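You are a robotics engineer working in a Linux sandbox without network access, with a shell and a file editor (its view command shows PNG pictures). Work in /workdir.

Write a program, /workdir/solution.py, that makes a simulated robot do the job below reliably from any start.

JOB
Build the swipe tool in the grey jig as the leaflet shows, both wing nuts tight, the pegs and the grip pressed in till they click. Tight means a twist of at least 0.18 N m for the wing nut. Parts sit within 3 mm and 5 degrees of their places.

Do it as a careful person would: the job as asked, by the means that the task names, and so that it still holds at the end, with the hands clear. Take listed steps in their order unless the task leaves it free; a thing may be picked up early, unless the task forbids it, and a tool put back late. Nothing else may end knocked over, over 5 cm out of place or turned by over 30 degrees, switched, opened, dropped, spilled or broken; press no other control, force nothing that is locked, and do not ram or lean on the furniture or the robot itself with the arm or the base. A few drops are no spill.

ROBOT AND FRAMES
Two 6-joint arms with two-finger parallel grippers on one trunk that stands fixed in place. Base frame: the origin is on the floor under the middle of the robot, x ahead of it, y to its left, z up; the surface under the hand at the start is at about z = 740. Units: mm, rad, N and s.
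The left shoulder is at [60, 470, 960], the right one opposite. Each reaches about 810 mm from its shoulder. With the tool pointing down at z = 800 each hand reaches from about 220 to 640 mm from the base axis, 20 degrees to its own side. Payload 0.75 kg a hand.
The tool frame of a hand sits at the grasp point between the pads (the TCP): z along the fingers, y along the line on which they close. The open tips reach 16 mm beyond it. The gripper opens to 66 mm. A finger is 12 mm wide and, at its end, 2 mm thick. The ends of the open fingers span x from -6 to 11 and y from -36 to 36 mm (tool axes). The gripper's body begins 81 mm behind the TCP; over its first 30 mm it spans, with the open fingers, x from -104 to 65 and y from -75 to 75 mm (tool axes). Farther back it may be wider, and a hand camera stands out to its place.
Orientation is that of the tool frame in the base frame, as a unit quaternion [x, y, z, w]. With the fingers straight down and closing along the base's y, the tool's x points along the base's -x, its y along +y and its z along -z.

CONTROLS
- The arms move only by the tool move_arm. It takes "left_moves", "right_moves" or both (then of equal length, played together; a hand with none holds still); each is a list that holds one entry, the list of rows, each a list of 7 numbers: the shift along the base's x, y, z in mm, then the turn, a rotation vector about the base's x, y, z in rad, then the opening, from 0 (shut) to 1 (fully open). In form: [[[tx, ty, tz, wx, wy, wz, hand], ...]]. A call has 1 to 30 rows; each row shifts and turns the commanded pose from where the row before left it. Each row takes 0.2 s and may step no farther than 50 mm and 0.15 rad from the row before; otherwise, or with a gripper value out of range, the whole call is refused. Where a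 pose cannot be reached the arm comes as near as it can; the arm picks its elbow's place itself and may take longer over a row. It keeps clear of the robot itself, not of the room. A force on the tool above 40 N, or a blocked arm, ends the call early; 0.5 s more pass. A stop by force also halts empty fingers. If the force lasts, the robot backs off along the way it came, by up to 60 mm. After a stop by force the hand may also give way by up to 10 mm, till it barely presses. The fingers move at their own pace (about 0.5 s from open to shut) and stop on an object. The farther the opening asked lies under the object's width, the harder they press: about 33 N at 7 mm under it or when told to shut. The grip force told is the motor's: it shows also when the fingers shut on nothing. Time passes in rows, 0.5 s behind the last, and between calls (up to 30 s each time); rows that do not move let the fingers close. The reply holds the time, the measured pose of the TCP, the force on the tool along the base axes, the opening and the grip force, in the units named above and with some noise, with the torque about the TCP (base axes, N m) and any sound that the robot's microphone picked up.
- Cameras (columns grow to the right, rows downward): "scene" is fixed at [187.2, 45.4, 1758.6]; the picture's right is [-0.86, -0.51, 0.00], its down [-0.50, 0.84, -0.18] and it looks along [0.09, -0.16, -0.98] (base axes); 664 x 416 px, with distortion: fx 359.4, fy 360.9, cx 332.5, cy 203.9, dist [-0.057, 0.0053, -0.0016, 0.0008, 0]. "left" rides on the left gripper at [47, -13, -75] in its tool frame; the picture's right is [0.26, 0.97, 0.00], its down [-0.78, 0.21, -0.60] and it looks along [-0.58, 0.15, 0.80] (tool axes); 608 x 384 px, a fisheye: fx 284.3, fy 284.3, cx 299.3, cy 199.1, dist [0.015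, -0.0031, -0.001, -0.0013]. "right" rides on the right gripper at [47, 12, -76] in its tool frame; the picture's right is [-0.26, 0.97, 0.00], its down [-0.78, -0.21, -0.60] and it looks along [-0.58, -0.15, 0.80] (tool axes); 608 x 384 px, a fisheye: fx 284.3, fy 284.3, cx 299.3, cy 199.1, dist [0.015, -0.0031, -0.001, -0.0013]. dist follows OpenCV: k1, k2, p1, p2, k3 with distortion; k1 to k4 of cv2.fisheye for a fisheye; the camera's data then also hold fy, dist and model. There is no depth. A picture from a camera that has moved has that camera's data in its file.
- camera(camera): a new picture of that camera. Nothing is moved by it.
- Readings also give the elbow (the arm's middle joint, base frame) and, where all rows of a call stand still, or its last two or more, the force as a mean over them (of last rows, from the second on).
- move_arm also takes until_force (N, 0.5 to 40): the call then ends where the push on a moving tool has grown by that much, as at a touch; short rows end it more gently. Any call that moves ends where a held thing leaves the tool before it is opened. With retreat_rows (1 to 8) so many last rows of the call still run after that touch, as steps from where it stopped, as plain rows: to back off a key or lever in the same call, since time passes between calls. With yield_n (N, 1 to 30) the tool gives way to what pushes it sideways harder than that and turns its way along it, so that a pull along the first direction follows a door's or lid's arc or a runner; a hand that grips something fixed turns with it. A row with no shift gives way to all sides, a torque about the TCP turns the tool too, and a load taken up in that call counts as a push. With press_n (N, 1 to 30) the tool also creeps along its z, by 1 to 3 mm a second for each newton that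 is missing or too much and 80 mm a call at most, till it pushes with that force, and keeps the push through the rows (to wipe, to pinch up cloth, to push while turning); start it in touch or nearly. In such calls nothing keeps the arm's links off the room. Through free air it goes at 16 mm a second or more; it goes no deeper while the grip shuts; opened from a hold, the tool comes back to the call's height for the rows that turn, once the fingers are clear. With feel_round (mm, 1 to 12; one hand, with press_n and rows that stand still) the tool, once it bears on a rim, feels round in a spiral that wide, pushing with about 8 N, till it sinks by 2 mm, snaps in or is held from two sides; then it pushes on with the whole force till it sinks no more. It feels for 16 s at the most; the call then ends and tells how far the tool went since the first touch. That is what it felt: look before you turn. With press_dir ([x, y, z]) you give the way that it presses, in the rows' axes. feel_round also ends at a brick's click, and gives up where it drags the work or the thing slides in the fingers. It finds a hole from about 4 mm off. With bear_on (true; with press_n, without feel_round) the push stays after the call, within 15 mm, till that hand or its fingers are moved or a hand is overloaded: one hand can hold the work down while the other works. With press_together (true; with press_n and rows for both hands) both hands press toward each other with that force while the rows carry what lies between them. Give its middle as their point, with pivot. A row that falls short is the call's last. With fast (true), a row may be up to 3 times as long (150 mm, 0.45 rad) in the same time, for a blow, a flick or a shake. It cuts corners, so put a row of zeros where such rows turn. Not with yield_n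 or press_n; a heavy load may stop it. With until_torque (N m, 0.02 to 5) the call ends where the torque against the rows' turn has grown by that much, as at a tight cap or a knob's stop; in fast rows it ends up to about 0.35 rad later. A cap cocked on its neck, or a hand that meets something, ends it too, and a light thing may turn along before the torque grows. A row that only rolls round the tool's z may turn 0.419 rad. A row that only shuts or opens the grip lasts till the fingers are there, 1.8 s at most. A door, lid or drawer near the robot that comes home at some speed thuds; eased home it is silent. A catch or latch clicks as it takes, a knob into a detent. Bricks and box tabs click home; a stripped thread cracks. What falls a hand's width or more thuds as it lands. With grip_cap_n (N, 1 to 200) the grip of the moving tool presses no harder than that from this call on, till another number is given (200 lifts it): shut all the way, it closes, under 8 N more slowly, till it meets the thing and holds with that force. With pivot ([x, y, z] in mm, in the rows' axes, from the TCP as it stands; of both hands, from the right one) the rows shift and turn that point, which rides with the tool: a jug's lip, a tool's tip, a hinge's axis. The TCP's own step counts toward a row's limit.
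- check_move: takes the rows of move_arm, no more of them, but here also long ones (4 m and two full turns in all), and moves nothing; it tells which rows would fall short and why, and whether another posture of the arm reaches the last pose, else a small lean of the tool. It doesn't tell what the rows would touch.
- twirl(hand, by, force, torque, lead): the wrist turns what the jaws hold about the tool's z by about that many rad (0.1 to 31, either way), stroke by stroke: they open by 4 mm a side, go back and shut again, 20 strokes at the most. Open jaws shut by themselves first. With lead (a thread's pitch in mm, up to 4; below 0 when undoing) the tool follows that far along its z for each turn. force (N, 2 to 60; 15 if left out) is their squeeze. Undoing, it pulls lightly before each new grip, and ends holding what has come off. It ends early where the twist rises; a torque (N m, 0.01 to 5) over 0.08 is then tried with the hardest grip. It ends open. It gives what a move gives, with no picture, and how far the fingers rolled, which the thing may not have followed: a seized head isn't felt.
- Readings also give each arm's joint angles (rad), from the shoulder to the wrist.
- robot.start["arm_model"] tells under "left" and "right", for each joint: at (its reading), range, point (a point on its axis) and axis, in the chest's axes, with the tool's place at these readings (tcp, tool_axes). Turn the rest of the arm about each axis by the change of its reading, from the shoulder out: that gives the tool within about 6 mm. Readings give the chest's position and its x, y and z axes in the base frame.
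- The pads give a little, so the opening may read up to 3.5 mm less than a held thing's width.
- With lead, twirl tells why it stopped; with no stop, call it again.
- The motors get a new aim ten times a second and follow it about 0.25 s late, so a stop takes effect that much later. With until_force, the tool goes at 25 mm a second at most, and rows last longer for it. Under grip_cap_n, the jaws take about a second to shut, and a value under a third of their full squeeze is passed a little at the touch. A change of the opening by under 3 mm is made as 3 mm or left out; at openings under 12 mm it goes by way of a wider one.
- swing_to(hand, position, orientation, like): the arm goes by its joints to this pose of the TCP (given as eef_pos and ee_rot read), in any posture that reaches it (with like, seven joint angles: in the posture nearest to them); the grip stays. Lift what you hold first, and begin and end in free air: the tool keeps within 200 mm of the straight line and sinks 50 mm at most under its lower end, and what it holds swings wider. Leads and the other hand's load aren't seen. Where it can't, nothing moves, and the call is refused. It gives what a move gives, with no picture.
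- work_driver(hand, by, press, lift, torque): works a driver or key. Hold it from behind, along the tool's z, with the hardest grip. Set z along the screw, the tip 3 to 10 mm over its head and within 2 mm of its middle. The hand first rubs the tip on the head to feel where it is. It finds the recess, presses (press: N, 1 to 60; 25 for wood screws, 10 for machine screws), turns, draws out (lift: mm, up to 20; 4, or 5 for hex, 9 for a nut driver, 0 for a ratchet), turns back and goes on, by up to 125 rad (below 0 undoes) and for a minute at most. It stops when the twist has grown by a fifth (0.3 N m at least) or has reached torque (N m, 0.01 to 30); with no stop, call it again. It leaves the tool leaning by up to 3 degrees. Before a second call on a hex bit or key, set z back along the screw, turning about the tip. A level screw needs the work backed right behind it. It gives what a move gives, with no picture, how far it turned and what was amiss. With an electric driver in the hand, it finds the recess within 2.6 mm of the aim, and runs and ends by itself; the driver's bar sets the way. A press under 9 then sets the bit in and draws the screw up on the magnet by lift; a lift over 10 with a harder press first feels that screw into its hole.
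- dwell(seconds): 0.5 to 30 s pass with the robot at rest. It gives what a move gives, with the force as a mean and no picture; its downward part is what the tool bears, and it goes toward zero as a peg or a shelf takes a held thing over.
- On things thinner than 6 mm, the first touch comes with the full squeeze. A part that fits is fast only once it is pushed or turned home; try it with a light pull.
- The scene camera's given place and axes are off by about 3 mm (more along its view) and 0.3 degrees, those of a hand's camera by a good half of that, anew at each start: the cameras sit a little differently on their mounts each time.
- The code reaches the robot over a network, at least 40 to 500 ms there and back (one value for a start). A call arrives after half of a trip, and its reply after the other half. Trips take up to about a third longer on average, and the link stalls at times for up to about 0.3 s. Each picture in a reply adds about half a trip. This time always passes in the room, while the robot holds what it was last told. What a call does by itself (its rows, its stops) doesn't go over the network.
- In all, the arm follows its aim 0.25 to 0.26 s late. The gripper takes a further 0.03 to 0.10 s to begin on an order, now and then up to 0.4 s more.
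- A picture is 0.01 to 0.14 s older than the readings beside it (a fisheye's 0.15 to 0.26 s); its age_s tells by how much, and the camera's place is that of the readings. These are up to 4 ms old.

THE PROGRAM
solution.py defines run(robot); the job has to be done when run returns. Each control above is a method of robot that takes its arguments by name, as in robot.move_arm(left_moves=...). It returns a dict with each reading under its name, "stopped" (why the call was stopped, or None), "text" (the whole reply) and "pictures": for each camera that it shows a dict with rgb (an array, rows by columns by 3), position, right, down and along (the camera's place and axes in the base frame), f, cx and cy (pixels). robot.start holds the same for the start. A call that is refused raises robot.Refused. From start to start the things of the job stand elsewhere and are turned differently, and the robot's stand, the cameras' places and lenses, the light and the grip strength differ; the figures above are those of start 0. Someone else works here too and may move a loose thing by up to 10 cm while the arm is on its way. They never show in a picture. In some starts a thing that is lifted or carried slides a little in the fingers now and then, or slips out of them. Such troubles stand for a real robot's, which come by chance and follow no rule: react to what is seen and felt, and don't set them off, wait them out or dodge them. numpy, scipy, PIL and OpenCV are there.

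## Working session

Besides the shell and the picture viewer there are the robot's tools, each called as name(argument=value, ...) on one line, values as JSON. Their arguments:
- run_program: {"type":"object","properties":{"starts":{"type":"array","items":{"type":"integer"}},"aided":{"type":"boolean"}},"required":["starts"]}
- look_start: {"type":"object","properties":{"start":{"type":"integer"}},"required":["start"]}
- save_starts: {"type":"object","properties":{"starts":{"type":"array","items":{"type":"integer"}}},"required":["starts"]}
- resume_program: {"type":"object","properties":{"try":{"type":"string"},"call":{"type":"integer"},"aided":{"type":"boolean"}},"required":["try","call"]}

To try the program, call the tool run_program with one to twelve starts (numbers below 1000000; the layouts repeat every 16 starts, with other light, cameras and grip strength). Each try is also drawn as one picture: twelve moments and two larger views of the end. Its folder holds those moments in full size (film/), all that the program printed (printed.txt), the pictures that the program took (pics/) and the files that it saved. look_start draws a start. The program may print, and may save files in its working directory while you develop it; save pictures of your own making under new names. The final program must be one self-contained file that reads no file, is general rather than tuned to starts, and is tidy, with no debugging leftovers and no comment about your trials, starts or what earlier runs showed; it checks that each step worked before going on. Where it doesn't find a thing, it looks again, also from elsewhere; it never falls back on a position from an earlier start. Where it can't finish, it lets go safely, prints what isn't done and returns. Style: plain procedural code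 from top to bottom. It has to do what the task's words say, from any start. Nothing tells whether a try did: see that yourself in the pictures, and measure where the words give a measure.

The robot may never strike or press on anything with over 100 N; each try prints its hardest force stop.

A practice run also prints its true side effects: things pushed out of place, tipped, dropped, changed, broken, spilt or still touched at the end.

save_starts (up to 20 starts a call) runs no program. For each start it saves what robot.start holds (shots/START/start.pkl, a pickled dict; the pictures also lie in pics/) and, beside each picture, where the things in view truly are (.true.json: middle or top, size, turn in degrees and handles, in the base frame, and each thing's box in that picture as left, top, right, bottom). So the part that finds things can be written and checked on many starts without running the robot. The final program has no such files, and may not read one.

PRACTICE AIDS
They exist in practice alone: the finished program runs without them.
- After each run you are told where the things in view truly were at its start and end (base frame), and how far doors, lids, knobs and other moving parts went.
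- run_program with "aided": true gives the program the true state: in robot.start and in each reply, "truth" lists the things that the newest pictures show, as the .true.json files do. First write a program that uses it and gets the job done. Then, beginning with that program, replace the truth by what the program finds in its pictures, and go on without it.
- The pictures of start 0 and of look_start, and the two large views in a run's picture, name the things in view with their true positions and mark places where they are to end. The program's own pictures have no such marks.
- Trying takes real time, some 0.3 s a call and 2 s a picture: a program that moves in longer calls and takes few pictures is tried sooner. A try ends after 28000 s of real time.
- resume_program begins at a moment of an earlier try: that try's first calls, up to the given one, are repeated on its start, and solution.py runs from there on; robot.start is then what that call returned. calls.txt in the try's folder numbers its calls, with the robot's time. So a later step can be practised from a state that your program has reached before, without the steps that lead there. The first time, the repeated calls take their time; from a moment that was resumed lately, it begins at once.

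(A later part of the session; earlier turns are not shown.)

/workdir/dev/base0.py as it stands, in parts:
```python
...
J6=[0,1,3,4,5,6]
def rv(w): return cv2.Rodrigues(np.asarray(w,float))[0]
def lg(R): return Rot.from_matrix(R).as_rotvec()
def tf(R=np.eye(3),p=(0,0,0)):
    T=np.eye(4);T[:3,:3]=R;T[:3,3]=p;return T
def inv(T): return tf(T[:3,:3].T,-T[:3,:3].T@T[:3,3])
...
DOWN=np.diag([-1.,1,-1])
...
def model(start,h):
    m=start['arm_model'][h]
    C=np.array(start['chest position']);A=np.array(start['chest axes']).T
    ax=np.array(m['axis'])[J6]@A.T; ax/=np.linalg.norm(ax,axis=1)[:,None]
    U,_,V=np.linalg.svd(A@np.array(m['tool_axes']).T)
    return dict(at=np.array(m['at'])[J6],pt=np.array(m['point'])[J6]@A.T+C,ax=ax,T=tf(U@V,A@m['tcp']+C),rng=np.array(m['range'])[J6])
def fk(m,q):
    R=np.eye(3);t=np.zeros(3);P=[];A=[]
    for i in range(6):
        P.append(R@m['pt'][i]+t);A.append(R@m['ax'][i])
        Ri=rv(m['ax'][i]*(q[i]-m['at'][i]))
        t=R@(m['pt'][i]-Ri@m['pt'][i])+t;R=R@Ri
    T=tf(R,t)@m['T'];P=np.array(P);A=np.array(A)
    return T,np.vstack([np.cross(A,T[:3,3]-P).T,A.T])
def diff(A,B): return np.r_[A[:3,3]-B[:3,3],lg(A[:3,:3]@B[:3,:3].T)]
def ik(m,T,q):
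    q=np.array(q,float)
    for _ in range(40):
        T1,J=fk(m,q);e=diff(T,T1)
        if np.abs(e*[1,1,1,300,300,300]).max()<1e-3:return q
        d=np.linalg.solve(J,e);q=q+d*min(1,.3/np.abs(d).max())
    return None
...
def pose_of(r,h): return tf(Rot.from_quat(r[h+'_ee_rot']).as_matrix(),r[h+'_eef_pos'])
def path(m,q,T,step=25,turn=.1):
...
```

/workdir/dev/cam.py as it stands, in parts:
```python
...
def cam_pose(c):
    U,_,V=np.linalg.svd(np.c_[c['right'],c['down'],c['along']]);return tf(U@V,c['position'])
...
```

```bash
cd /workdir; cat > /tmp/a.py <<'E'
import sys;sys.path.insert(0,'dev')
from edge0 import *
for run in('004_start3','004_start15'):
  LOG,st=pickle.load(open(f'runs/{run}/log.pkl','rb'))
  for h in('right','left'):
    m=model(st,h);L=[e for e in LOG if e['h']==h]
    q=np.array([np.array(e['r'][h+'_joint angles'])[J6] for e in L])
    d=np.array([diff(fk(m,qq)[0],pose_of(e['r'],h)) for qq,e in zip(q,L)])*[1,1,1,1e3,1e3,1e3]
    print(run,h,'fk err mean',d.mean(0),'sd',d.std(0))
    lag=(q-np.array([e['Q'][-1] for e in L]))*1e3
    v=np.array([e['Q'][-1]-e['Q'][-2] for e in L]);tot=np.array([e['Q'][-1]-e['Q'][max(0,len(e['Q'])-4)] for e in L])
    for j in range(6):
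        ok=(abs(tot[:,j])>.05)&(np.sign(tot[:,j])==np.sign(v[:,j]));s=np.sign(v[ok,j])
        A=np.c_[np.ones(ok.sum()),-s];x=np.linalg.lstsq(A,lag[ok,j],rcond=None)[0]
        A2=np.c_[A,q[ok][:,1:5]-q[ok][:,1:5].mean(0),s*abs(v[ok,j])*10];x2=np.linalg.lstsq(A2,lag[ok,j],rcond=None)[0]
        print('  j',j,ok.sum(),'b,d',x,'res',(A@x-lag[ok,j]).std().round(1),'|',x2,(A2@x2-lag[ok,j]).std().round(1))
    if run=='004_start3':
        print(np.linalg.norm(np.diff(m['pt'],axis=0),axis=1),np.linalg.norm(m['pt'][4]-m['pt'][2]),np.linalg.norm(m['pt'][4]-m['T'][:3,3]))
        print(fk(m,np.zeros(6))[0],fk(m,np.zeros(6))[1])
E
python3 /tmp/a.py | sed 's/  */ /g'
```

```text
004_start3 right fk err mean [-0.15 -0.04 -0.29 -0.16 0.3 -0.13] sd [0.31 0.27 0.36 1.07 1.16 1.14]
 j 0 31 b,d [-3.09 1.15] res 7.0 | [-2.85 1.99 4.5 8.29 1.04 11.49 3.32] 6.7
 j 1 49 b,d [2.46 9.01] res 11.0 | [ 3.18 9.13 14.64 -14.21 1.7 1.17 -12.43] 7.2
 j 2 43 b,d [-1.91 6.94] res 13.8 | [ -2.78 7.51 14.8 -2.53 -11.51 -19.86 -2.26] 11.8
 j 3 51 b,d [2.54 4.87] res 23.5 | [ 2.21 -5.94 4.93 -9.76 2.43 -25.58 -16.62] 21.2
 j 4 56 b,d [16.38 2.03] res 18.0 | [18.13 1.03 9.66 28.61 18.33 19.52 -5.55] 13.2
 j 5 55 b,d [ 1.34 -2.87] res 25.5 | [ 0.56 -14.56 -8.21 4.96 10.58 11.36 -9.55] 23.6
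[ 48. 305.88 200.02 99.96 104.71] 299.9768324387735 199.72325853540426
[[ 1. -0. -0. 119.48]
 [ 0. 1. -0. -469.97]
 [ 0. 0. 1. 1759.52]
 [ 0. 0. 0. 1. ]] [[ -0.03 799.72 499.7 -0.04 199.72 -0.05]
 [ 59.58 0.03 0.02 -0.06 0.03 -0.05]
 [ 0. -59.58 -0.01 0. 0.05 0. ]
 [ 0. -0. -0. 0. -0. 0. ]
 [ 0. 1. 1. 0. 1. -0. ]
 [ 1. 0. 0. 1. -0. 1. ]]
004_start3 left fk err mean [-0.12 0.09 -0.23 0.36 0.31 -0.29] sd [0.33 0.33 0.48 1.29 1.23 1.27]
 j 0 10 b,d [-1.33 2.16] res 7.8 | [ 3.6 19.02 -51.36 -42.44 -9.91 -21.52 41.15] 5.4
 j 1 12 b,d [10.55 8.25] res 20.4 | [ 0.67 28.23 23.47 28.2 33.71 19.92 30.77] 16.1
 j 2 20 b,d [-0.29 3.38] res 32.8 | [ 5.64 16.52 -10.48 -31.38 -32.07 -17.58 14.28] 29.7
 j 3 15 b,d [-0.03 13.25] res 40.0 | [ 3.85 -1.14 166.23 91.06 9.66 6.82 -18.66] 37.7
 j 4 21 b,d [10.04 0.37] res 24.2 | [ 12.81 -6.75 -47.39 -43.87 33.32 -2.21 -11.87] 20.1
 j 5 27 b,d [0.51 1.49] res 30.9 | [ 1.41 8.44 15.75 3.55 35.37 -10.72 11.88] 29.3
[ 48.1 305.82 199.99 100.02 104.72] 300.0165328777732 199.72929179266623
[[ 1. 0. -0. 119.42]
 [ -0. 1. 0. 470.03]
 [ 0. -0. 1. 1759.51]
 [ 0. 0. 0. 1. ]] [[ 0.03 799.71 499.75 0.01 199.73 0.03]
 [-59.52 -0.08 -0.05 0.05 -0.02 0.14]
 [ 0. -59.52 0.06 -0. 0.07 -0. ]
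 [ 0. 0. 0. -0. 0. -0. ]
 [ 0. 1. 1. -0. 1. -0. ]
 [ -1. 0. 0. -1. -0. -1. ]]
004_start15 right fk err mean [ 0.01 0.04 -0.07 -0.14 0.1 0.05] sd [0.28 0.29 0.35 1.23 1.04 1.16]
 j 0 29 b,d [ 2.19 -1.37] res 7.1 | [ 2. 0.86 -21.26 -16.97 -3.41 -8.69 2.35] 6.3
 j 1 41 b,d [-0.59 11.31] res 9.5 | [ 0.05 12.42 8.4 -12.62 5.15 -7.32 -4.82] 7.2
 j 2 37 b,d [3.93 8.1 ] res 19.8 | [ 2.97 3.17 12.16 17.2 -13.59 9.38 -5.8 ] 18.4
 j 3 42 b,d [0.82 2.37] res 38.0 | [ 0.02 7.75 -96.17 -85.65 -21.41 -57.45 12.59] 31.7
 j 4 52 b,d [8.84 5.86] res 21.5 | [ 8.06 -1.08 20.53 14.94 29.04 -0.92 -4.91] 17.4
 j 5 57 b,d [ 2.94 -9.66] res 30.4 | [ 2.81 -5.58 59.8 55.82 20.78 41.98 4.42] 25.7
004_start15 left fk err mean [-0.08 -0.08 -0.2 0.11 0.48 -0.03] sd [0.32 0.26 0.35 0.92 1.02 1.21]
 j 0 15 b,d [ 2.61 -0.59] res 4.5 | [ 2.5 -0.98 9.5 0.57 7.06 -1.93 0.52] 3.6
 j 1 16 b,d [ 8.55 14.16] res 8.7 | [ 8.56 17.12 -6.13 -24.34 -1.08 -9.01 1.41] 5.2
 j 2 22 b,d [1.65 7.97] res 11.7 | [ 2.52 10.62 34.43 23.46 -0.9 1.59 2.64] 10.8
 j 3 21 b,d [1.87 5.9 ] res 21.7 | [ 3.22 13.71 -123.59 -14.39 -67.66 0.16 32.07] 17.7
 j 4 22 b,d [5.06 6.38] res 13.2 | [ 4.83 7.89 -68.66 -31.02 0.48 1.6 0.98] 12.4
 j 5 26 b,d [ 1.64 -4.42] res 17.3 | [ 1.53 -8.32 7.76 -9.24 28.39 4.31 -1.17] 14.1
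```

```bash
cd /workdir; cat > /tmp/a.py <<'E'
import sys;sys.path.insert(0,'dev')
from edge0 import *
np.set_printoptions(precision=1)
for run in('004_start15',):
  LOG,st=pickle.load(open(f'runs/{run}/log.pkl','rb'))
  h='right';m=model(st,h);L=[e for e in LOG if e['h']==h]
  for e in L[:40]:
    T=fk(m,e['Q'][-1])[0];d=diff(pose_of(e['r'],h),T)*[1,1,1,1e3,1e3,1e3]
    q=np.array(e['r'][h+'_joint angles'])[J6]
    dp=diff(cam_pose(e['pic']),pose_of(e['r'],h)@tf(rv([-0.4482, -0.5833, 1.7598]),[47.29,12.1,-75.49]))*[1,1,1,1e3,1e3,1e3] if 'pic' in e else ''
    print(len(e['Q']),d,'lag',(q-e['Q'][-1])*1e3,'v',((e['Q'][-1]-e['Q'][-2])*1e3).round(0),dp)
E
python3 /tmp/a.py | sed 's/  */ /g'
```

```text
5 [-2.7 3.7 5.8 11.5 -4.8 7. ] lag [ 6.5 -10.1 -1.7 5. -1.4 -0.6] v [ -7. 43. 2. -40. -124. 7.] [ 1. 0.5 0. -0.5 -0.1 -0.1]
9 [ -1.9 -3.3 -0.6 -11.6 -6.2 7.7] lag [ 3.2 -20.1 43.2 -13.6 -16.3 5.6] v [ 20. 101. -161. -17. 94. 98.] [ 1.3 0.4 -0. -1.9 -1. 1.1]
15 [ -2.3 0.5 -12.7 -4.4 32.4 2.7] lag [ -3.3 25.6 -8.6 24.3 5.9 -13.7] v [ -15. -11. 5. 11. 17. -136.] [ 0.7 0.7 -0. -3.2 -0.4 -0.8]
11 [ 1.4 -3.4 0. -4.2 -7.9 2. ] lag [ -2.6 -13.1 24.8 -8.7 -12.7 -1.7] v [ 6. 19. -36. 15. 15. 116.] [ 1.2 0.5 -0.7 -1.5 0. -1.3]
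7 [ 0.2 -0.1 -0.7 -18.8 -7.3 -4.5] lag [ 6. 17. -34.9 -20.6 24.1 16.6] v [-23. 32. -39. 52. -13. 56.] [ 1.2 0.4 -0.2 -0.8 -0.5 -1. ]
6 [ -1.7 -2.6 -11.4 -27.5 5.1 -4.1] lag [ 4.6 25. -5.7 -15.5 14.4 12.2] v [ 29. -31. 111. -196. -83. 141.] [ 1.4 0.3 -0. -3.3 -0.9 0.2]
15 [-1. -3.8 -6.6 -8.3 23. 10.7] lag [ -7.7 -0.6 17.1 23.4 -8.5 -22.8] v [ 12. 3. -20. -1. 23. -116.] [ 0.7 0.7 0.1 -1.1 -0.2 -1.1]
26 [ -2.7 -0.7 -4.8 -41.9 9.4 1.1] lag [ 13.4 10.4 -16.1 -99. 23.8 95.5] v [ -7. -16. 40. 54. -45. 53.] [ 1.3 -0.2 -0.1 -1.7 -1.4 -1. ]
28 [-3.1 -3.5 2. -0.5 32.3 2.4] lag [-8.4 -4.5 -1. 19.2 36.6 -6.7] v [ 2. 9. -20. -14. 9. -102.] [ 0.4 0.4 0.3 -2.3 -0.7 -0.1]
4 [-3.9 -1.2 -3.9 -2.7 28.4 8.4] lag [ -3.9 7.1 0.3 22.1 22.3 -18. ] v [ 8. -69. 124. 36. -52. 78.] [ 0.6 0.3 0.3 -2.3 -0.5 0.4]
21 [ -3.7 -2.6 2.3 -25.7 -9.2 3.2] lag [ 11.2 -4.7 4.4 -23.8 21.2 10.6] v [ -1. 34. -60. 19. 54. 97.] [ 1.1 0.3 -0. -1.7 -1. 0.6]
23 [-1.1 -2.4 -0.1 0.1 24.2 -2.2] lag [-7.4 -0.4 1.1 21.2 11.1 -9.1] v [ 4. 19. -35. -5. 21. -117.] [ 0.3 0.3 -0.2 -1.4 0.5 -0.8]
7 [-3.3 -2.3 -9.9 -1.1 32.8 -9.4] lag [-5.8 16. 5.7 16.7 6.5 0.2] v [-75. 7. -7. 86. 25. -37.] [ 0.9 0.5 0.7 -1.6 0.8 0.3]
23 [ -3.1 -3.7 1.9 -32.4 -2.7 -12.5] lag [ 11.5 -5.1 -5.7 -31.1 45.2 33.7] v [ 26. 12. -24. -63. 39. 188.] [ 1.3 0.1 0.5 -1.3 0.5 -0.8]
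10 [ -1.9 -0. 3.5 -18.9 -12.8 -4.5] lag [ 9. -15.8 15.2 -18.2 -3.2 13.1] v [ -25. 137. -264. 3. 216. -50.] [ 1. 0.4 0. 0.1 -0.2 -0.2]
8 [ -4.2 -3.5 -10.1 -41.1 9.7 -0.8] lag [ 9.7 14.1 -2. -41.8 10. 37.8] v [ 25. -35. 89. 23. -129. 69.] [ 1.2 0.2 -0.3 -1.2 -0.4 0.5]
26 [ -3.9 -0.2 -6.9 -19. 35.2 11.4] lag [ -2.1 16.2 -13.4 44.7 35.3 -43. ] v [ -2. -8. 16. 44. -24. -160.] [ 0.5 0.5 -0.1 -0. -0.9 -0.4]
6 [-1.2 2.7 2.6 10.7 4.7 9.1] lag [ -1.7 -0.4 -6.3 17.9 15.6 -16.5] v [-61. 8. 3. 92. 50. -44.] [ 0.7 0.2 -0.2 0. 1. 0.5]
17 [ -1.9 -2.6 0.4 -17.8 -9.2 -4.1] lag [ 6.2 -13.3 20.8 -23. -3.2 13. ] v [ 2. 51. -102. 5. 71. 120.] [ 1.1 0.1 0.1 -0. -1. 0.5]
16 [ -4.8 -1.5 -11.9 -17.4 22.7 5.3] lag [ 2.4 18.2 3.6 13.2 2. -8.2] v [ 19. -14. 40. -42. -28. -65.] [ 0.6 0.5 0. -1.8 0.2 -0.3]
12 [-4.8 -1.7 -1.1 -9.5 -8.2 17.1] lag [ 9.4 -28.3 58.4 -11.9 -26.8 -3.2] v [ -9. 13. -40. 22. 24. 102.] [ 1.3 0.3 0.2 -2.1 -0. -0.2]
12 [-5. -0.4 0.9 7.7 10.6 2. ] lag [ 0.1 -12.4 21.9 16.8 -2.6 -11. ] v [ -37. 12. -2. 52. 6. -171.] [ 0.6 0.6 0.2 -0.4 0.7 0.8]
20 [ -2.9 -1.5 -5.9 -36.1 4.9 -13.2] lag [ 14.9 16.7 -11.6 -45.6 40.8 49.5] v [ 22. -7. 5. -81. 23. 209.] [ 1.2 0.2 -0.4 -3. -0.4 0.2]
26 [-3.6 -2.6 0.6 3.5 27.5 4.9] lag [ -8. -3.8 2.6 30.6 25. -22.6] v [ 5. 11. -28. -20. 30. -95.] [ 0.8 0.6 0.3 -2.7 0.8 1.8]
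14 [-2.9 -0.2 -7.3 -3.2 4.2 3. ] lag [ 1.7 5.7 15.9 4.5 -14.1 -9.1] v [-20. -3. 13. 26. 9. 81.] [ 1. 0.6 0.2 0.5 2.9 -0.4]
6 [ 0.2 0.8 3.6 10.1 -6.6 5.9] lag [-0.2 -8.7 4.6 4.3 -8.8 -7.6] v [ 72. 18. 26. -199. -64. 176.] [ 0.9 0.4 -0.1 -0.6 0.4 0.3]
10 [-2.8 -0.9 -0.7 2.7 24.6 -5.8] lag [-4.2 1.4 6.1 17.3 8.7 6. ] v [ -14. 125. -257. 23. 186. -55.] [ 0.5 0.8 -0. -0.2 -0.1 1.8]
5 [ -3. 0.8 -12.2 -6.3 41.3 11.3] lag [ -5.8 33.7 -19.4 25.9 30.6 -17. ] v [ 2. -64. 137. -2. -167. -37.] [ 0.7 0.4 0.4 -1.7 1.3 -0.5]
7 [-3.9 -1.6 -0.7 3.8 31.1 5. ] lag [ -6.3 -12.8 25.1 28.9 0.4 -8.5] v [ 46. 168. -302. -57. 202. -19.] [ 0.1 0.4 -0.2 -3.2 0.9 -1. ]
26 [ -1.4 -1.5 -1.1 -33.3 -9.1 -4.5] lag [ 8.9 27.8 -46.1 -22.6 46.6 0.4] v [ 5. 10. -26. -6. 21. 122.] [ 0.9 -0.1 0.1 -0.6 -1.2 1.5]
10 [ -4.9 -0.2 -6.3 -19.6 -2.3 -3.7] lag [ 15.7 12. 4.4 -25.9 8.8 32.6] v [ -22. -36. 84. -10. -74. -106.] [ 1. 0.4 0.5 -1.8 -0.5 1.2]
5 [-3. 0.5 3. -3.4 -8.4 2.5] lag [ 7.9 -10.2 6.4 -10. 0.6 7.1] v [ -10. 87. -219. 57. 188. -114.] [ 1.1 0.5 0.2 -1.5 -0.1 0.4]
6 [-2. -3.1 2.8 5.7 8.8 3.2] lag [ -3.3 -20.3 28.8 8.5 -9.2 -5. ] v [ 11. 23. 4. -71. -10. -56.] [ 1.2 0.5 -0.1 -1.5 -2.8 0.6]
11 [ -3.7 -0.7 -7.8 -9.4 11.6 -14.7] lag [ 3.2 0. 26.9 0.6 -21.9 6.9] v [-45. 4. 30. 105. 2. -27.] [ 0.9 0.8 0.1 -2.1 -1.4 -1.2]
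14 [-4. -2.2 -8.6 3.1 35.9 -1.9] lag [ -7.9 12.5 7.3 27.2 5.8 -11.9] v [ 17. -10. 22. -44. -35. -74.] [ 0.8 0.7 -0.2 -1.6 -0.4 -1.5]
11 [ -5.9 0.1 -10.4 -20. 47.9 15.4] lag [ 0. 25.2 -16.8 12.2 46.3 -7.9] v [ -10. -18. 35. 78. -36. -176.] [ 0.3 0. -0.2 0.1 -0.1 -1.7]
2 [-3.3 2.2 5.8 -0.7 26.4 15.9] lag [ -2. -4.3 -20.7 9.1 50.9 -7.2] v [ 0. 51. 25. 45. -70. -54.] 
15 [-4.6 0.9 -2.4 13.8 13.4 9.2] lag [ -2.8 -3.6 12.5 34.4 -21.8 -36.1] v [-24. 0. 8. -43. 23. 129.] [ 0.9 0.4 0.1 -0.7 -0.6 -0.1]
3 [-8.1 -1.3 -5.5 4. 27.3 10.8] lag [ -3. -3.5 19.3 84.3 -6.9 -87.6] v [ 0. -44. -10. 174. 37. -178.] 
2 [-7.9 -1.2 -5.1 4.5 27.4 8.8] lag [ -3. -3.5 17.3 89.3 -4.9 -89.6] v [0. 0. 0. 0. 0. 0.] 
```

```bash
cd /workdir; cat > /tmp/a.py <<'E'
import sys;sys.path.insert(0,'dev')
from edge0 import *
np.set_printoptions(precision=1)
for run in('004_start3','004_start15'):
 LOG,st=pickle.load(open(f'runs/{run}/log.pkl','rb'))
 for h in('right','left'):
  m=model(st,h);L=[e for e in LOG if e['h']==h]
  A=[];y=[];jj=[]
  for k,e in enumerate(L):
    T,J=fk(m,e['Q'][-1]);Ji=np.linalg.inv(J);Ji=np.c_[Ji[:,:3],Ji[:,3:]@T[:3,:3]*1e-3]*1e3
    q=np.array(e['r'][h+'_joint angles'])[J6];lag=(q-e['Q'][-1])*1e3
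    v=e['Q'][-1]-e['Q'][-2];tot=e['Q'][-1]-e['Q'][max(0,len(e['Q'])-4)]
    for j in range(6):
        if abs(tot[j])>.05 and np.sign(tot[j])==np.sign(v[j]):
            A.append(np.r_[Ji[j],np.eye(6)[j],-np.sign(v[j])*np.eye(6)[j],-v[j]*10*np.eye(6)[j],Ji[j]*k/50]);y.append(lag[j]);jj.append(j)
  A=np.array(A);y=np.array(y);jj=np.array(jj)
  print(run,h,'start rot',lg(pose_of(st,h)[:3,:3].T@DOWN)*1e3)
  for n in(18,24,30):
    x=np.linalg.solve(A[:,:n].T@A[:,:n]+np.eye(n)*.02,A[:,:n].T@y);r=y-A[:,:n]@x
    print('  off',x[:6],'b',x[6:12],'d',x[12:18],'vel',x[18:24],'drift',x[24:],'res',np.array([r[jj==j].std() for j in range(6)]))
E
python3 /tmp/a.py | sed 's/  */ /g'
```

```text
004_start3 right start rot [-10. -12. 2.]
 off [ 1.5 1.9 10.3 -12.7 -13.6 1.6] b [-2.2 18.4 11.1 -0.5 -3.7 1.6] d [ 1.4 11.3 8.4 2.2 3.3 2.2] vel [] drift [] res [ 2.6 6.9 10.3 4.5 5.7 7.6]
 off [ 1.6 2. 9.7 -12.6 -13.6 1.6] b [-2.2 16.2 11. -0.6 -1.8 1.5] d [ 1.7 14.7 7.8 0.9 1.7 -0.8] vel [-0.7 -6.6 0.9 2.5 2.8 2.9] drift [] res [ 2.5 6.7 10.2 4.3 5.8 7.2]
 off [ 1.4 2.3 4.1 -10.6 -10.9 0.9] b [-2.8 9.7 14.8 -0.6 -0.1 0.3] d [ 1.8 11.7 7.1 0.7 2.2 -1.1] vel [-2.1 0.3 5.1 3.7 4.2 3.1] drift [ 1.5 1.1 4.9 -1.7 -3.7 1.3] res [2.5 5.9 7.6 4.4 5.3 6. ]
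004_start3 left start rot [ 14. -10. -6.]
 off [ -1.3 -0.7 9.9 18.2 -10.9 -0.7] b [-2.7 27.1 1.4 0.9 -0.7 -0.2] d [ 1.2 13.1 7.3 3.5 4.1 2.2] vel [] drift [] res [2.3 3.9 4.6 3.5 3.2 4. ]
 off [ -0.9 -1. 8.9 18.5 -11.1 -0.5] b [-1.6 23.7 1.9 1.4 0.5 -0.2] d [ 4.1 12.6 2.1 1.9 3. 0.5] vel [-8.3 2.2 6.6 2.3 2.1 1.8] drift [] res [1.8 3.5 3.4 3.2 2.5 3.8]
 off [ -0.7 -0.8 8.7 19. -12. 1.3] b [-2.2 21.3 5.8 1.2 -0.9 -1. ] d [ 2.8 14.6 4.9 1.4 4.8 -0. ] vel [-4.7 0.1 5. 2.4 1. 2.3] drift [ 0.7 -2.6 0.7 0.4 4.2 -10.9] res [1.9 3.2 2.3 2.8 2.2 3.1]
004_start15 right start rot [-14. -10. 4.]
 off [ 1. 0.6 8.5 -16.4 -12.7 1.8] b [ 2.7 15.5 9.1 -0.3 -1.2 2. ] d [ 1. 11.1 8.8 2.2 5.6 1.6] vel [] drift [] res [ 2.8 8. 14.9 7.2 7.2 7.3]
 off [ 1.5 0.7 8.1 -16.4 -12.6 2.2] b [ 3.2 13.4 10.9 -0.7 -1.2 2.3] d [0.4 8.7 5.2 3.3 3.9 1. ] vel [ 1.2 5.1 5.7 -1.5 2.9 0.5] drift [] res [ 2.9 7.7 14.2 7.4 7.1 7.4]
 off [ 2.1 -0.2 9.2 -14. -11.7 2.2] b [ 2.6 19.5 5. -0.6 0.4 2.8] d [-0.1 10.4 7. 3.6 5.3 1. ] vel [ 2.8 2. 1.3 -1.6 -0.3 0.8] drift [-2.9 0.7 -0.4 -6.2 -1.6 -2.7] res [ 3.2 7.1 13. 6.6 6. 6.5]
004_start15 left start rot [ 12. -10. -4.]
 off [ 0. -1.9 7.6 10.1 -13.1 -0.4] b [ 1. 20.6 7.5 -0.5 -1.7 0.4] d [-1.4 14. 6.3 4.9 2.4 2. ] vel [] drift [] res [3.4 5.6 6. 4.9 4.7 5.9]
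 off [ 0.7 -2.1 6. 10.9 -13.4 -1.4] b [ 1.8 15.7 7.9 -2. 2.1 1.4] d [-0.9 16.9 5.2 1.5 -0.6 -5.8] vel [-1.7 -5.9 1.8 6.2 3.6 7.9] drift [] res [3.3 5.4 5.9 4. 4.2 5.2]
 off [ 0.1 -1.8 6.8 13.8 -13. 0.2] b [-0.1 17. 7.9 -1.4 1. -0.2] d [-0.7 16.9 4.9 1.7 1.7 -2.4] vel [-2.1 -4.9 2.8 5.6 2.4 5.4] drift [ 0.2 -3.6 -0.5 -13.4 -4.5 -3.5] res [2.9 5.4 4.9 3.6 4.2 4.4]
```

```bash
cd /workdir; cat > /tmp/a.py <<'E'
import sys;sys.path.insert(0,'dev')
from edge0 import *
np.set_printoptions(precision=1)
for run in('004_start15',):
 LOG,st=pickle.load(open(f'runs/{run}/log.pkl','rb'))
 for h in('right',):
  m=model(st,h);L=[e for e in LOG if e['h']==h]
  for dp,dr in((9,9),(1,3),(1,2),(0,3),(2,4)):
    C=tf(DOWN,np.array(st[h+'_eef_pos'])+[1,1,9]);out=[]
    for e in L:
        for a,b in zip(e['Q'][:-1],e['Q'][1:]):
            d=diff(fk(m,b)[0],fk(m,a)[0]);C=tf(rv(d[3:].round(dr))@C[:3,:3],C[:3,3]+d[:3].round(dp))
        q=np.array(e['r'][h+'_joint angles'])[J6];u=ik(m,C,q)
        out.append((diff(pose_of(e['r'],h),C)*[1,1,1,1e3,1e3,1e3],(q-u)*1e3 if u is not None else q*0,(e['Q'][-1]-e['Q'][-2])*1e3,np.degrees(q)))
    out=np.array(out);print(dp,dr,out[:,0].std(0),out[:,1].std(0))
    if dp==9:
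        for o in out[:45]:print(o[0],o[1],o[2].round(),o[3].round())
E
python3 /tmp/a.py | sed 's/  */ /g'
```

```text
9 9 [ 2.3 2. 5.9 9.4 10.5 4.2] [ 3.2 14.1 15.6 10.2 10.2 11.3]
[-3.6 2.7 -3.4 -4.2 4.3 7.2] [ 7.7 5.2 0.5 1.8 -0.7 1.2] [ -7. 43. 2. -40. -124. 7.] [52. 30. 75. -8. 56. 52.]
[ -2.9 -4.3 -9.9 -15.1 11.6 7.9] [ -0.5 -8.2 45.5 1.2 -21.9 1.6] [ 20. 101. -161. -17. 94. 98.] [ 64. 58. 42. -28. 74. 116.]
[ -3.2 -0.4 -21.9 -22.2 28.7 1.5] [ 2.2 38.4 1.2 7.3 -2.5 -0.3] [ -15. -11. 5. 11. 17. -136.] [ 51. 39. 67. -12. 68. 8.]
[ 0.5 -4.4 -9.2 -15.2 6.6 3.8] [ -4.3 2.3 25.2 -2.7 -11.6 -5.8] [ 6. 19. -36. 15. 15. 116.] [55. 49. 46. -6. 81. 74.]
[ -0.7 -1.1 -9.9 -21.1 8.9 3.5] [ 2.2 31.1 -32.2 -8.2 22.7 4.1] [-23. 32. -39. 52. -13. 56.] [47. 62. 27. 12. 82. 93.]
[ -2.6 -3.6 -20.6 -33.8 22. -2.1] [ 1.2 40.7 -7.7 0.3 11.1 -0.8] [ 29. -31. 111. -196. -83. 141.] [ 54. 42. 76. -29. 44. 111.]
[ -1.9 -4.8 -15.9 -24.4 16.4 5.3] [ -2. 13.5 24.4 3.9 -11.4 -3.4] [ 12. 3. -20. -1. 23. -116.] [ 63. 40. 65. -25. 60. 16.]
[ -3.6 -1.7 -14. -30.6 17.6 12.8] [ 4.2 26.4 -0.4 -19.4 6.4 6.2] [ -7. -16. 40. 54. -45. 53.] [ 44. 17. 109. 25. 26. 126.]
[ -4.1 -4.4 -7.2 -13.5 20.3 -2.3] [-1.6 0.1 20.7 1. 5.4 1.6] [ 2. 9. -20. -14. 9. -102.] [ 41. 31. 79. 22. 48. -49.]
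[ -4.8 -2.1 -13.2 -19.1 20.9 5.7] [ 3.6 18.6 12.3 2.5 -1.8 -5.3] [ 8. -69. 124. 36. -52. 78.] [ 42. 19. 102. 28. 37. -36.]
[ -4.6 -3.5 -6.9 -20.2 7.6 7.4] [ 5.2 3.5 18.5 -5.9 0.1 -1. ] [ -1. 34. -60. 19. 54. 97.] [ 58. 42. 68. -15. 65. 139.]
[ -2. -3.3 -9.3 -14.3 13.2 -0.4] [-1.3 5.8 21.7 3.9 -7.6 0.1] [ 4. 19. -35. -5. 21. -117.] [ 59. 58. 37. -9. 84. -13.]
[ -4.2 -3.2 -19.1 -17.3 25.6 -5.1] [ -0.5 22.1 21.6 0.3 -13. -1.7] [-75. 7. -7. 86. 25. -37.] [ 34. 49. 55. 21. 77. -25.]
[ -4. -4.6 -7.3 -23.2 8.3 -1.3] [ 4.6 4.4 11.8 -5.8 11.1 7.1] [ 26. 12. -24. -63. 39. 188.] [ 59. 33. 87. -16. 35. 168.]
[ -2.8 -1. -5.8 -17.3 4.8 0.1] [ 5.3 -2. 23.3 -9.3 -8.8 2.2] [ -25. 137. -264. 3. 216. -50.] [ 36. 59. 30. 17. 104. 94.]
[ -5.1 -4.4 -19.3 -29.8 21.2 7.7] [ 2.6 29.6 8.7 -7.4 -2.1 -4. ] [ 25. -35. 89. 23. -129. 69.] [ 42. 36. 84. 26. 48. 119.]
[ -4.8 -1.1 -16.1 -32.5 24.9 4.7] [ 6.6 30.7 -2.7 -8.5 10.9 9.4] [ -2. -8. 16. 44. -24. -160.] [ 52. 23. 103. 11. 22. -30.]
[-2.1 1.8 -6.6 -6.6 -0.1 6. ] [ 5.1 13.5 1.5 11.6 -8.7 -17. ] [-61. 8. 3. 92. 50. -44.] [ 35. 22. 107. 51. 30. -56.]
[ -2.8 -3.6 -8.8 -19.2 7. 4.2] [ 1.8 -0. 25.9 -7.9 -6.7 -3.5] [ 2. 51. -102. 5. 71. 120.] [46. 47. 52. 10. 67. 95.]
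[ -5.7 -2.4 -21.2 -35.3 21.2 2.3] [ 6.6 36.6 2. 1.6 3.8 2.8] [ 19. -14. 40. -42. -28. -65.] [ 62. 45. 63. -20. 66. 29.]
[ -5.7 -2.7 -10.3 -16.6 8.5 18.6] [ 6.3 -17.4 66.7 -1.4 -31.6 -7. ] [ -9. 13. -40. 22. 24. 102.] [57. 53. 37. -8. 87. 90.]
[ -5.9 -1.3 -8.4 -10.4 10. 4.1] [ 4.9 1.4 25.2 -0.2 -11.7 -3.9] [ -37. 12. -2. 52. 6. -171.] [36. 40. 73. 17. 55. -6.]
[ -3.8 -2.4 -15.2 -27.4 15.8 -1.5] [ 6.2 29.8 3.6 -18.5 5.4 18.4] [ 22. -7. 5. -81. 23. 209.] [ 52. 21. 107. -24. 25. 169.]
[ -4.5 -3.6 -8.7 -10.3 16.1 1.9] [-0.6 3.5 20.8 8. -1.7 -8. ] [ 5. 11. -28. -20. 30. -95.] [ 45. 28. 85. 14. 48. -37.]
[ -3.8 -1.2 -16.5 -15.1 14.5 12.1] [ 2.3 24.5 15.7 0.8 -14.6 -16.8] [-20. -3. 13. 26. 9. 81.] [34. 28. 89. 26. 60. 31.]
[-0.7 -0.1 -5.6 -5.7 2.5 6.2] [ 1. 12.3 0.7 0.7 -7.4 -4.5] [ 72. 18. 26. -199. -64. 176.] [ 53. 26. 100. -12. 33. 60.]
[ -3.8 -1.9 -10. -13. 17.3 -0.2] [ 0.9 0.4 34.3 0.3 -12.3 -3.4] [ -14. 125. -257. 23. 186. -55.] [ 39. 54. 37. 24. 91. -15.]
[ -3.9 -0.2 -21.4 -23.2 34.9 9.9] [ 0.3 42.4 -6.5 6.5 11. -7.6] [ 2. -64. 137. -2. -167. -37.] [ 39. 35. 78. 21. 50. -27.]
[ -4.8 -2.6 -9.9 -10.7 20.4 7.4] [ -0.3 -18.8 69.2 12. -30.8 -1.1] [ 46. 168. -302. -57. 202. -19.] [ 56. 63. 27. -6. 90. -16.]
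[ -2.3 -2.5 -10.4 -21.9 4. 0.9] [ 3.8 1.9 32.3 -5.5 -10.9 4.5] [ 5. 10. -26. -6. 21. 122.] [ 63. 57. 31. -15. 89. 162.]
[ -5.8 -1.2 -15.5 -24.5 14.9 -0.3] [10.7 29.1 6.7 -8.7 -1.6 16.5] [ -22. -36. 84. -10. -74. -106.] [ 57. 25. 100. -23. 40. 116.]
[ -3.9 -0.5 -6.3 -13. 6.5 6.3] [ 5.6 3. 12.7 -2.8 -2.2 0. ] [ -10. 87. -219. 57. 188. -114.] [53. 36. 61. -1. 75. 77.]
[-3. -4.1 -6.4 -9.3 18.8 0.4] [-2.8 -1.7 25.2 8.7 -5.3 -2.8] [ 11. 23. 4. -71. -10. -56.] [ 56. 44. 59. -19. 77. 59.]
[ -4.6 -1.7 -17.1 -13. 23.7 -1.5] [ 1.3 20.9 22. 2.7 -15.3 -8. ] [-45. 4. 30. 105. 2. -27.] [29. 40. 74. 40. 68. 50.]
[ -4.9 -3.2 -17.8 -14.6 33. 1.1] [-2.5 24.9 14.7 11. -5.1 -5.8] [ 17. -10. 22. -44. -35. -74.] [41. 44. 63. 6. 70. -4.]
[ -6.8 -0.8 -19.7 -26.9 32.1 9.6] [ 6.8 31.6 7.6 0.9 3.7 -2.8] [ -10. -18. 35. 78. -36. -176.] [ 40. 28. 93. 22. 38. -77.]
[-4.2 1.3 -3.4 -7.4 10.6 9.9] [ 4.8 4.4 0.6 0.4 8.6 -3.7] [ 0. 51. 25. 45. -70. -54.] [ 40. 29. 94. 25. 34. -80.]
[ -5.5 -0. -11.6 -1.6 21.6 3.9] [ 2.7 22.1 10.3 -52.7 -12.9 54.8] [-24. 0. 8. -43. 23. 129.] [ 25. 18. 126. -63. 9. 77.]
[ -9. -2.2 -14.7 -11.5 35.4 5.5] [ 2.6 20.4 20.3 8.6 -5.7 -8.8] [ 0. -44. -10. 174. 37. -178.] [ 25. 13. 125. -37. 13. 50.]
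[ -8.8 -2.1 -14.3 -10.9 35.5 3.6] [ 2.6 20.4 18.3 13.6 -3.7 -10.8] [0. 0. 0. 0. 0. 0.] [ 25. 13. 125. -37. 14. 50.]
[-6.1 -2.2 -6.7 -6.8 7.9 5.4] [ 1.3 -1.8 28.4 -3.7 -16. -4. ] [-19. 34. -54. 44. 58. 57.] [17. 32. 88. 4. 61. 75.]
[ -9.3 -2.8 -19.6 -13.1 36.9 4.7] [ 1.3 24.1 30.5 -1.5 -15.8 -3.7] [ -0. -34. -19. -2. 53. 5.] [17. 32. 87. 4. 64. 75.]
[-1.1 0.6 -3.9 5. 0.1 3.1] [ 2. 3.9 7.1 -0.6 -12.1 7. ] [ 53. 36. -3. -102. 45. 101.] [ 40. 35. 93. -43. 63. 120.]
[ -5.8 -4.2 -18.9 -23. 24.3 3.1] [ 2. 29.6 21.2 -7.7 -16.4 12.9] [ 0. -59. -11. 22. 53. -51.] [ 40. 34. 93. -42. 66. 117.]
[ -5.2 -1.5 -12.5 -8.7 19. 3.1] [ 2.6 20.1 11.5 -3.7 -11. 1. ] [-44. 4. 15. 103. -27. -27.] [ 16. 32. 94. 8. 51. 116.]
1 3 [ 2.2 2. 6.1 21.9 18.2 15.7] [ 9.1 18.9 26.9 49.9 24.3 55.5]
1 2 [ 2.2 2. 6.1 168.3 147.1 141.3] [ 72.9 80.8 140.7 276.4 186.1 313.6]
0 3 [11.2 12.1 15.8 21.9 18.2 15.7] [ 32.2 54.8 90.4 112.1 61.7 128.1]
2 4 [ 2.3 2. 5.9 9.2 10.4 4.2] [ 3.1 14.1 15.5 9. 9.8 9.8]
```

```bash
cd /workdir; cat > /tmp/a.py <<'E'
import cv2,numpy as np
R='runs/004_start3/pics/'
L=[('095',(228,78)),('099',(684-456,78)),('102',(1145-912,68)),('106',(1588-1368,95)),('110',(225,352-288)),('113',(682-456,372-288)),('117',(1132-912,370-288)),('120',(1593-1368,372-288)),('124',(224,653-576)),('127',(680-456,663-576)),('131',(1140-912,636-576)),('134',(1581-1368,652-576))]
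o=[]
for n,(x,y) in L:
    i=cv2.imread(R+n+'_right.png');x=int(x/.75);y=int(y/.75)
    o.append(cv2.resize(i[y-45:y+45,x-45:x+45],None,fx=5,fy=5,interpolation=cv2.INTER_CUBIC))
cv2.imwrite('/tmp/a.png',np.vstack([np.hstack(o[k:k+4]) for k in(0,4,8)]))
E
python3 /tmp/a.py
```

```text
(no output)
```

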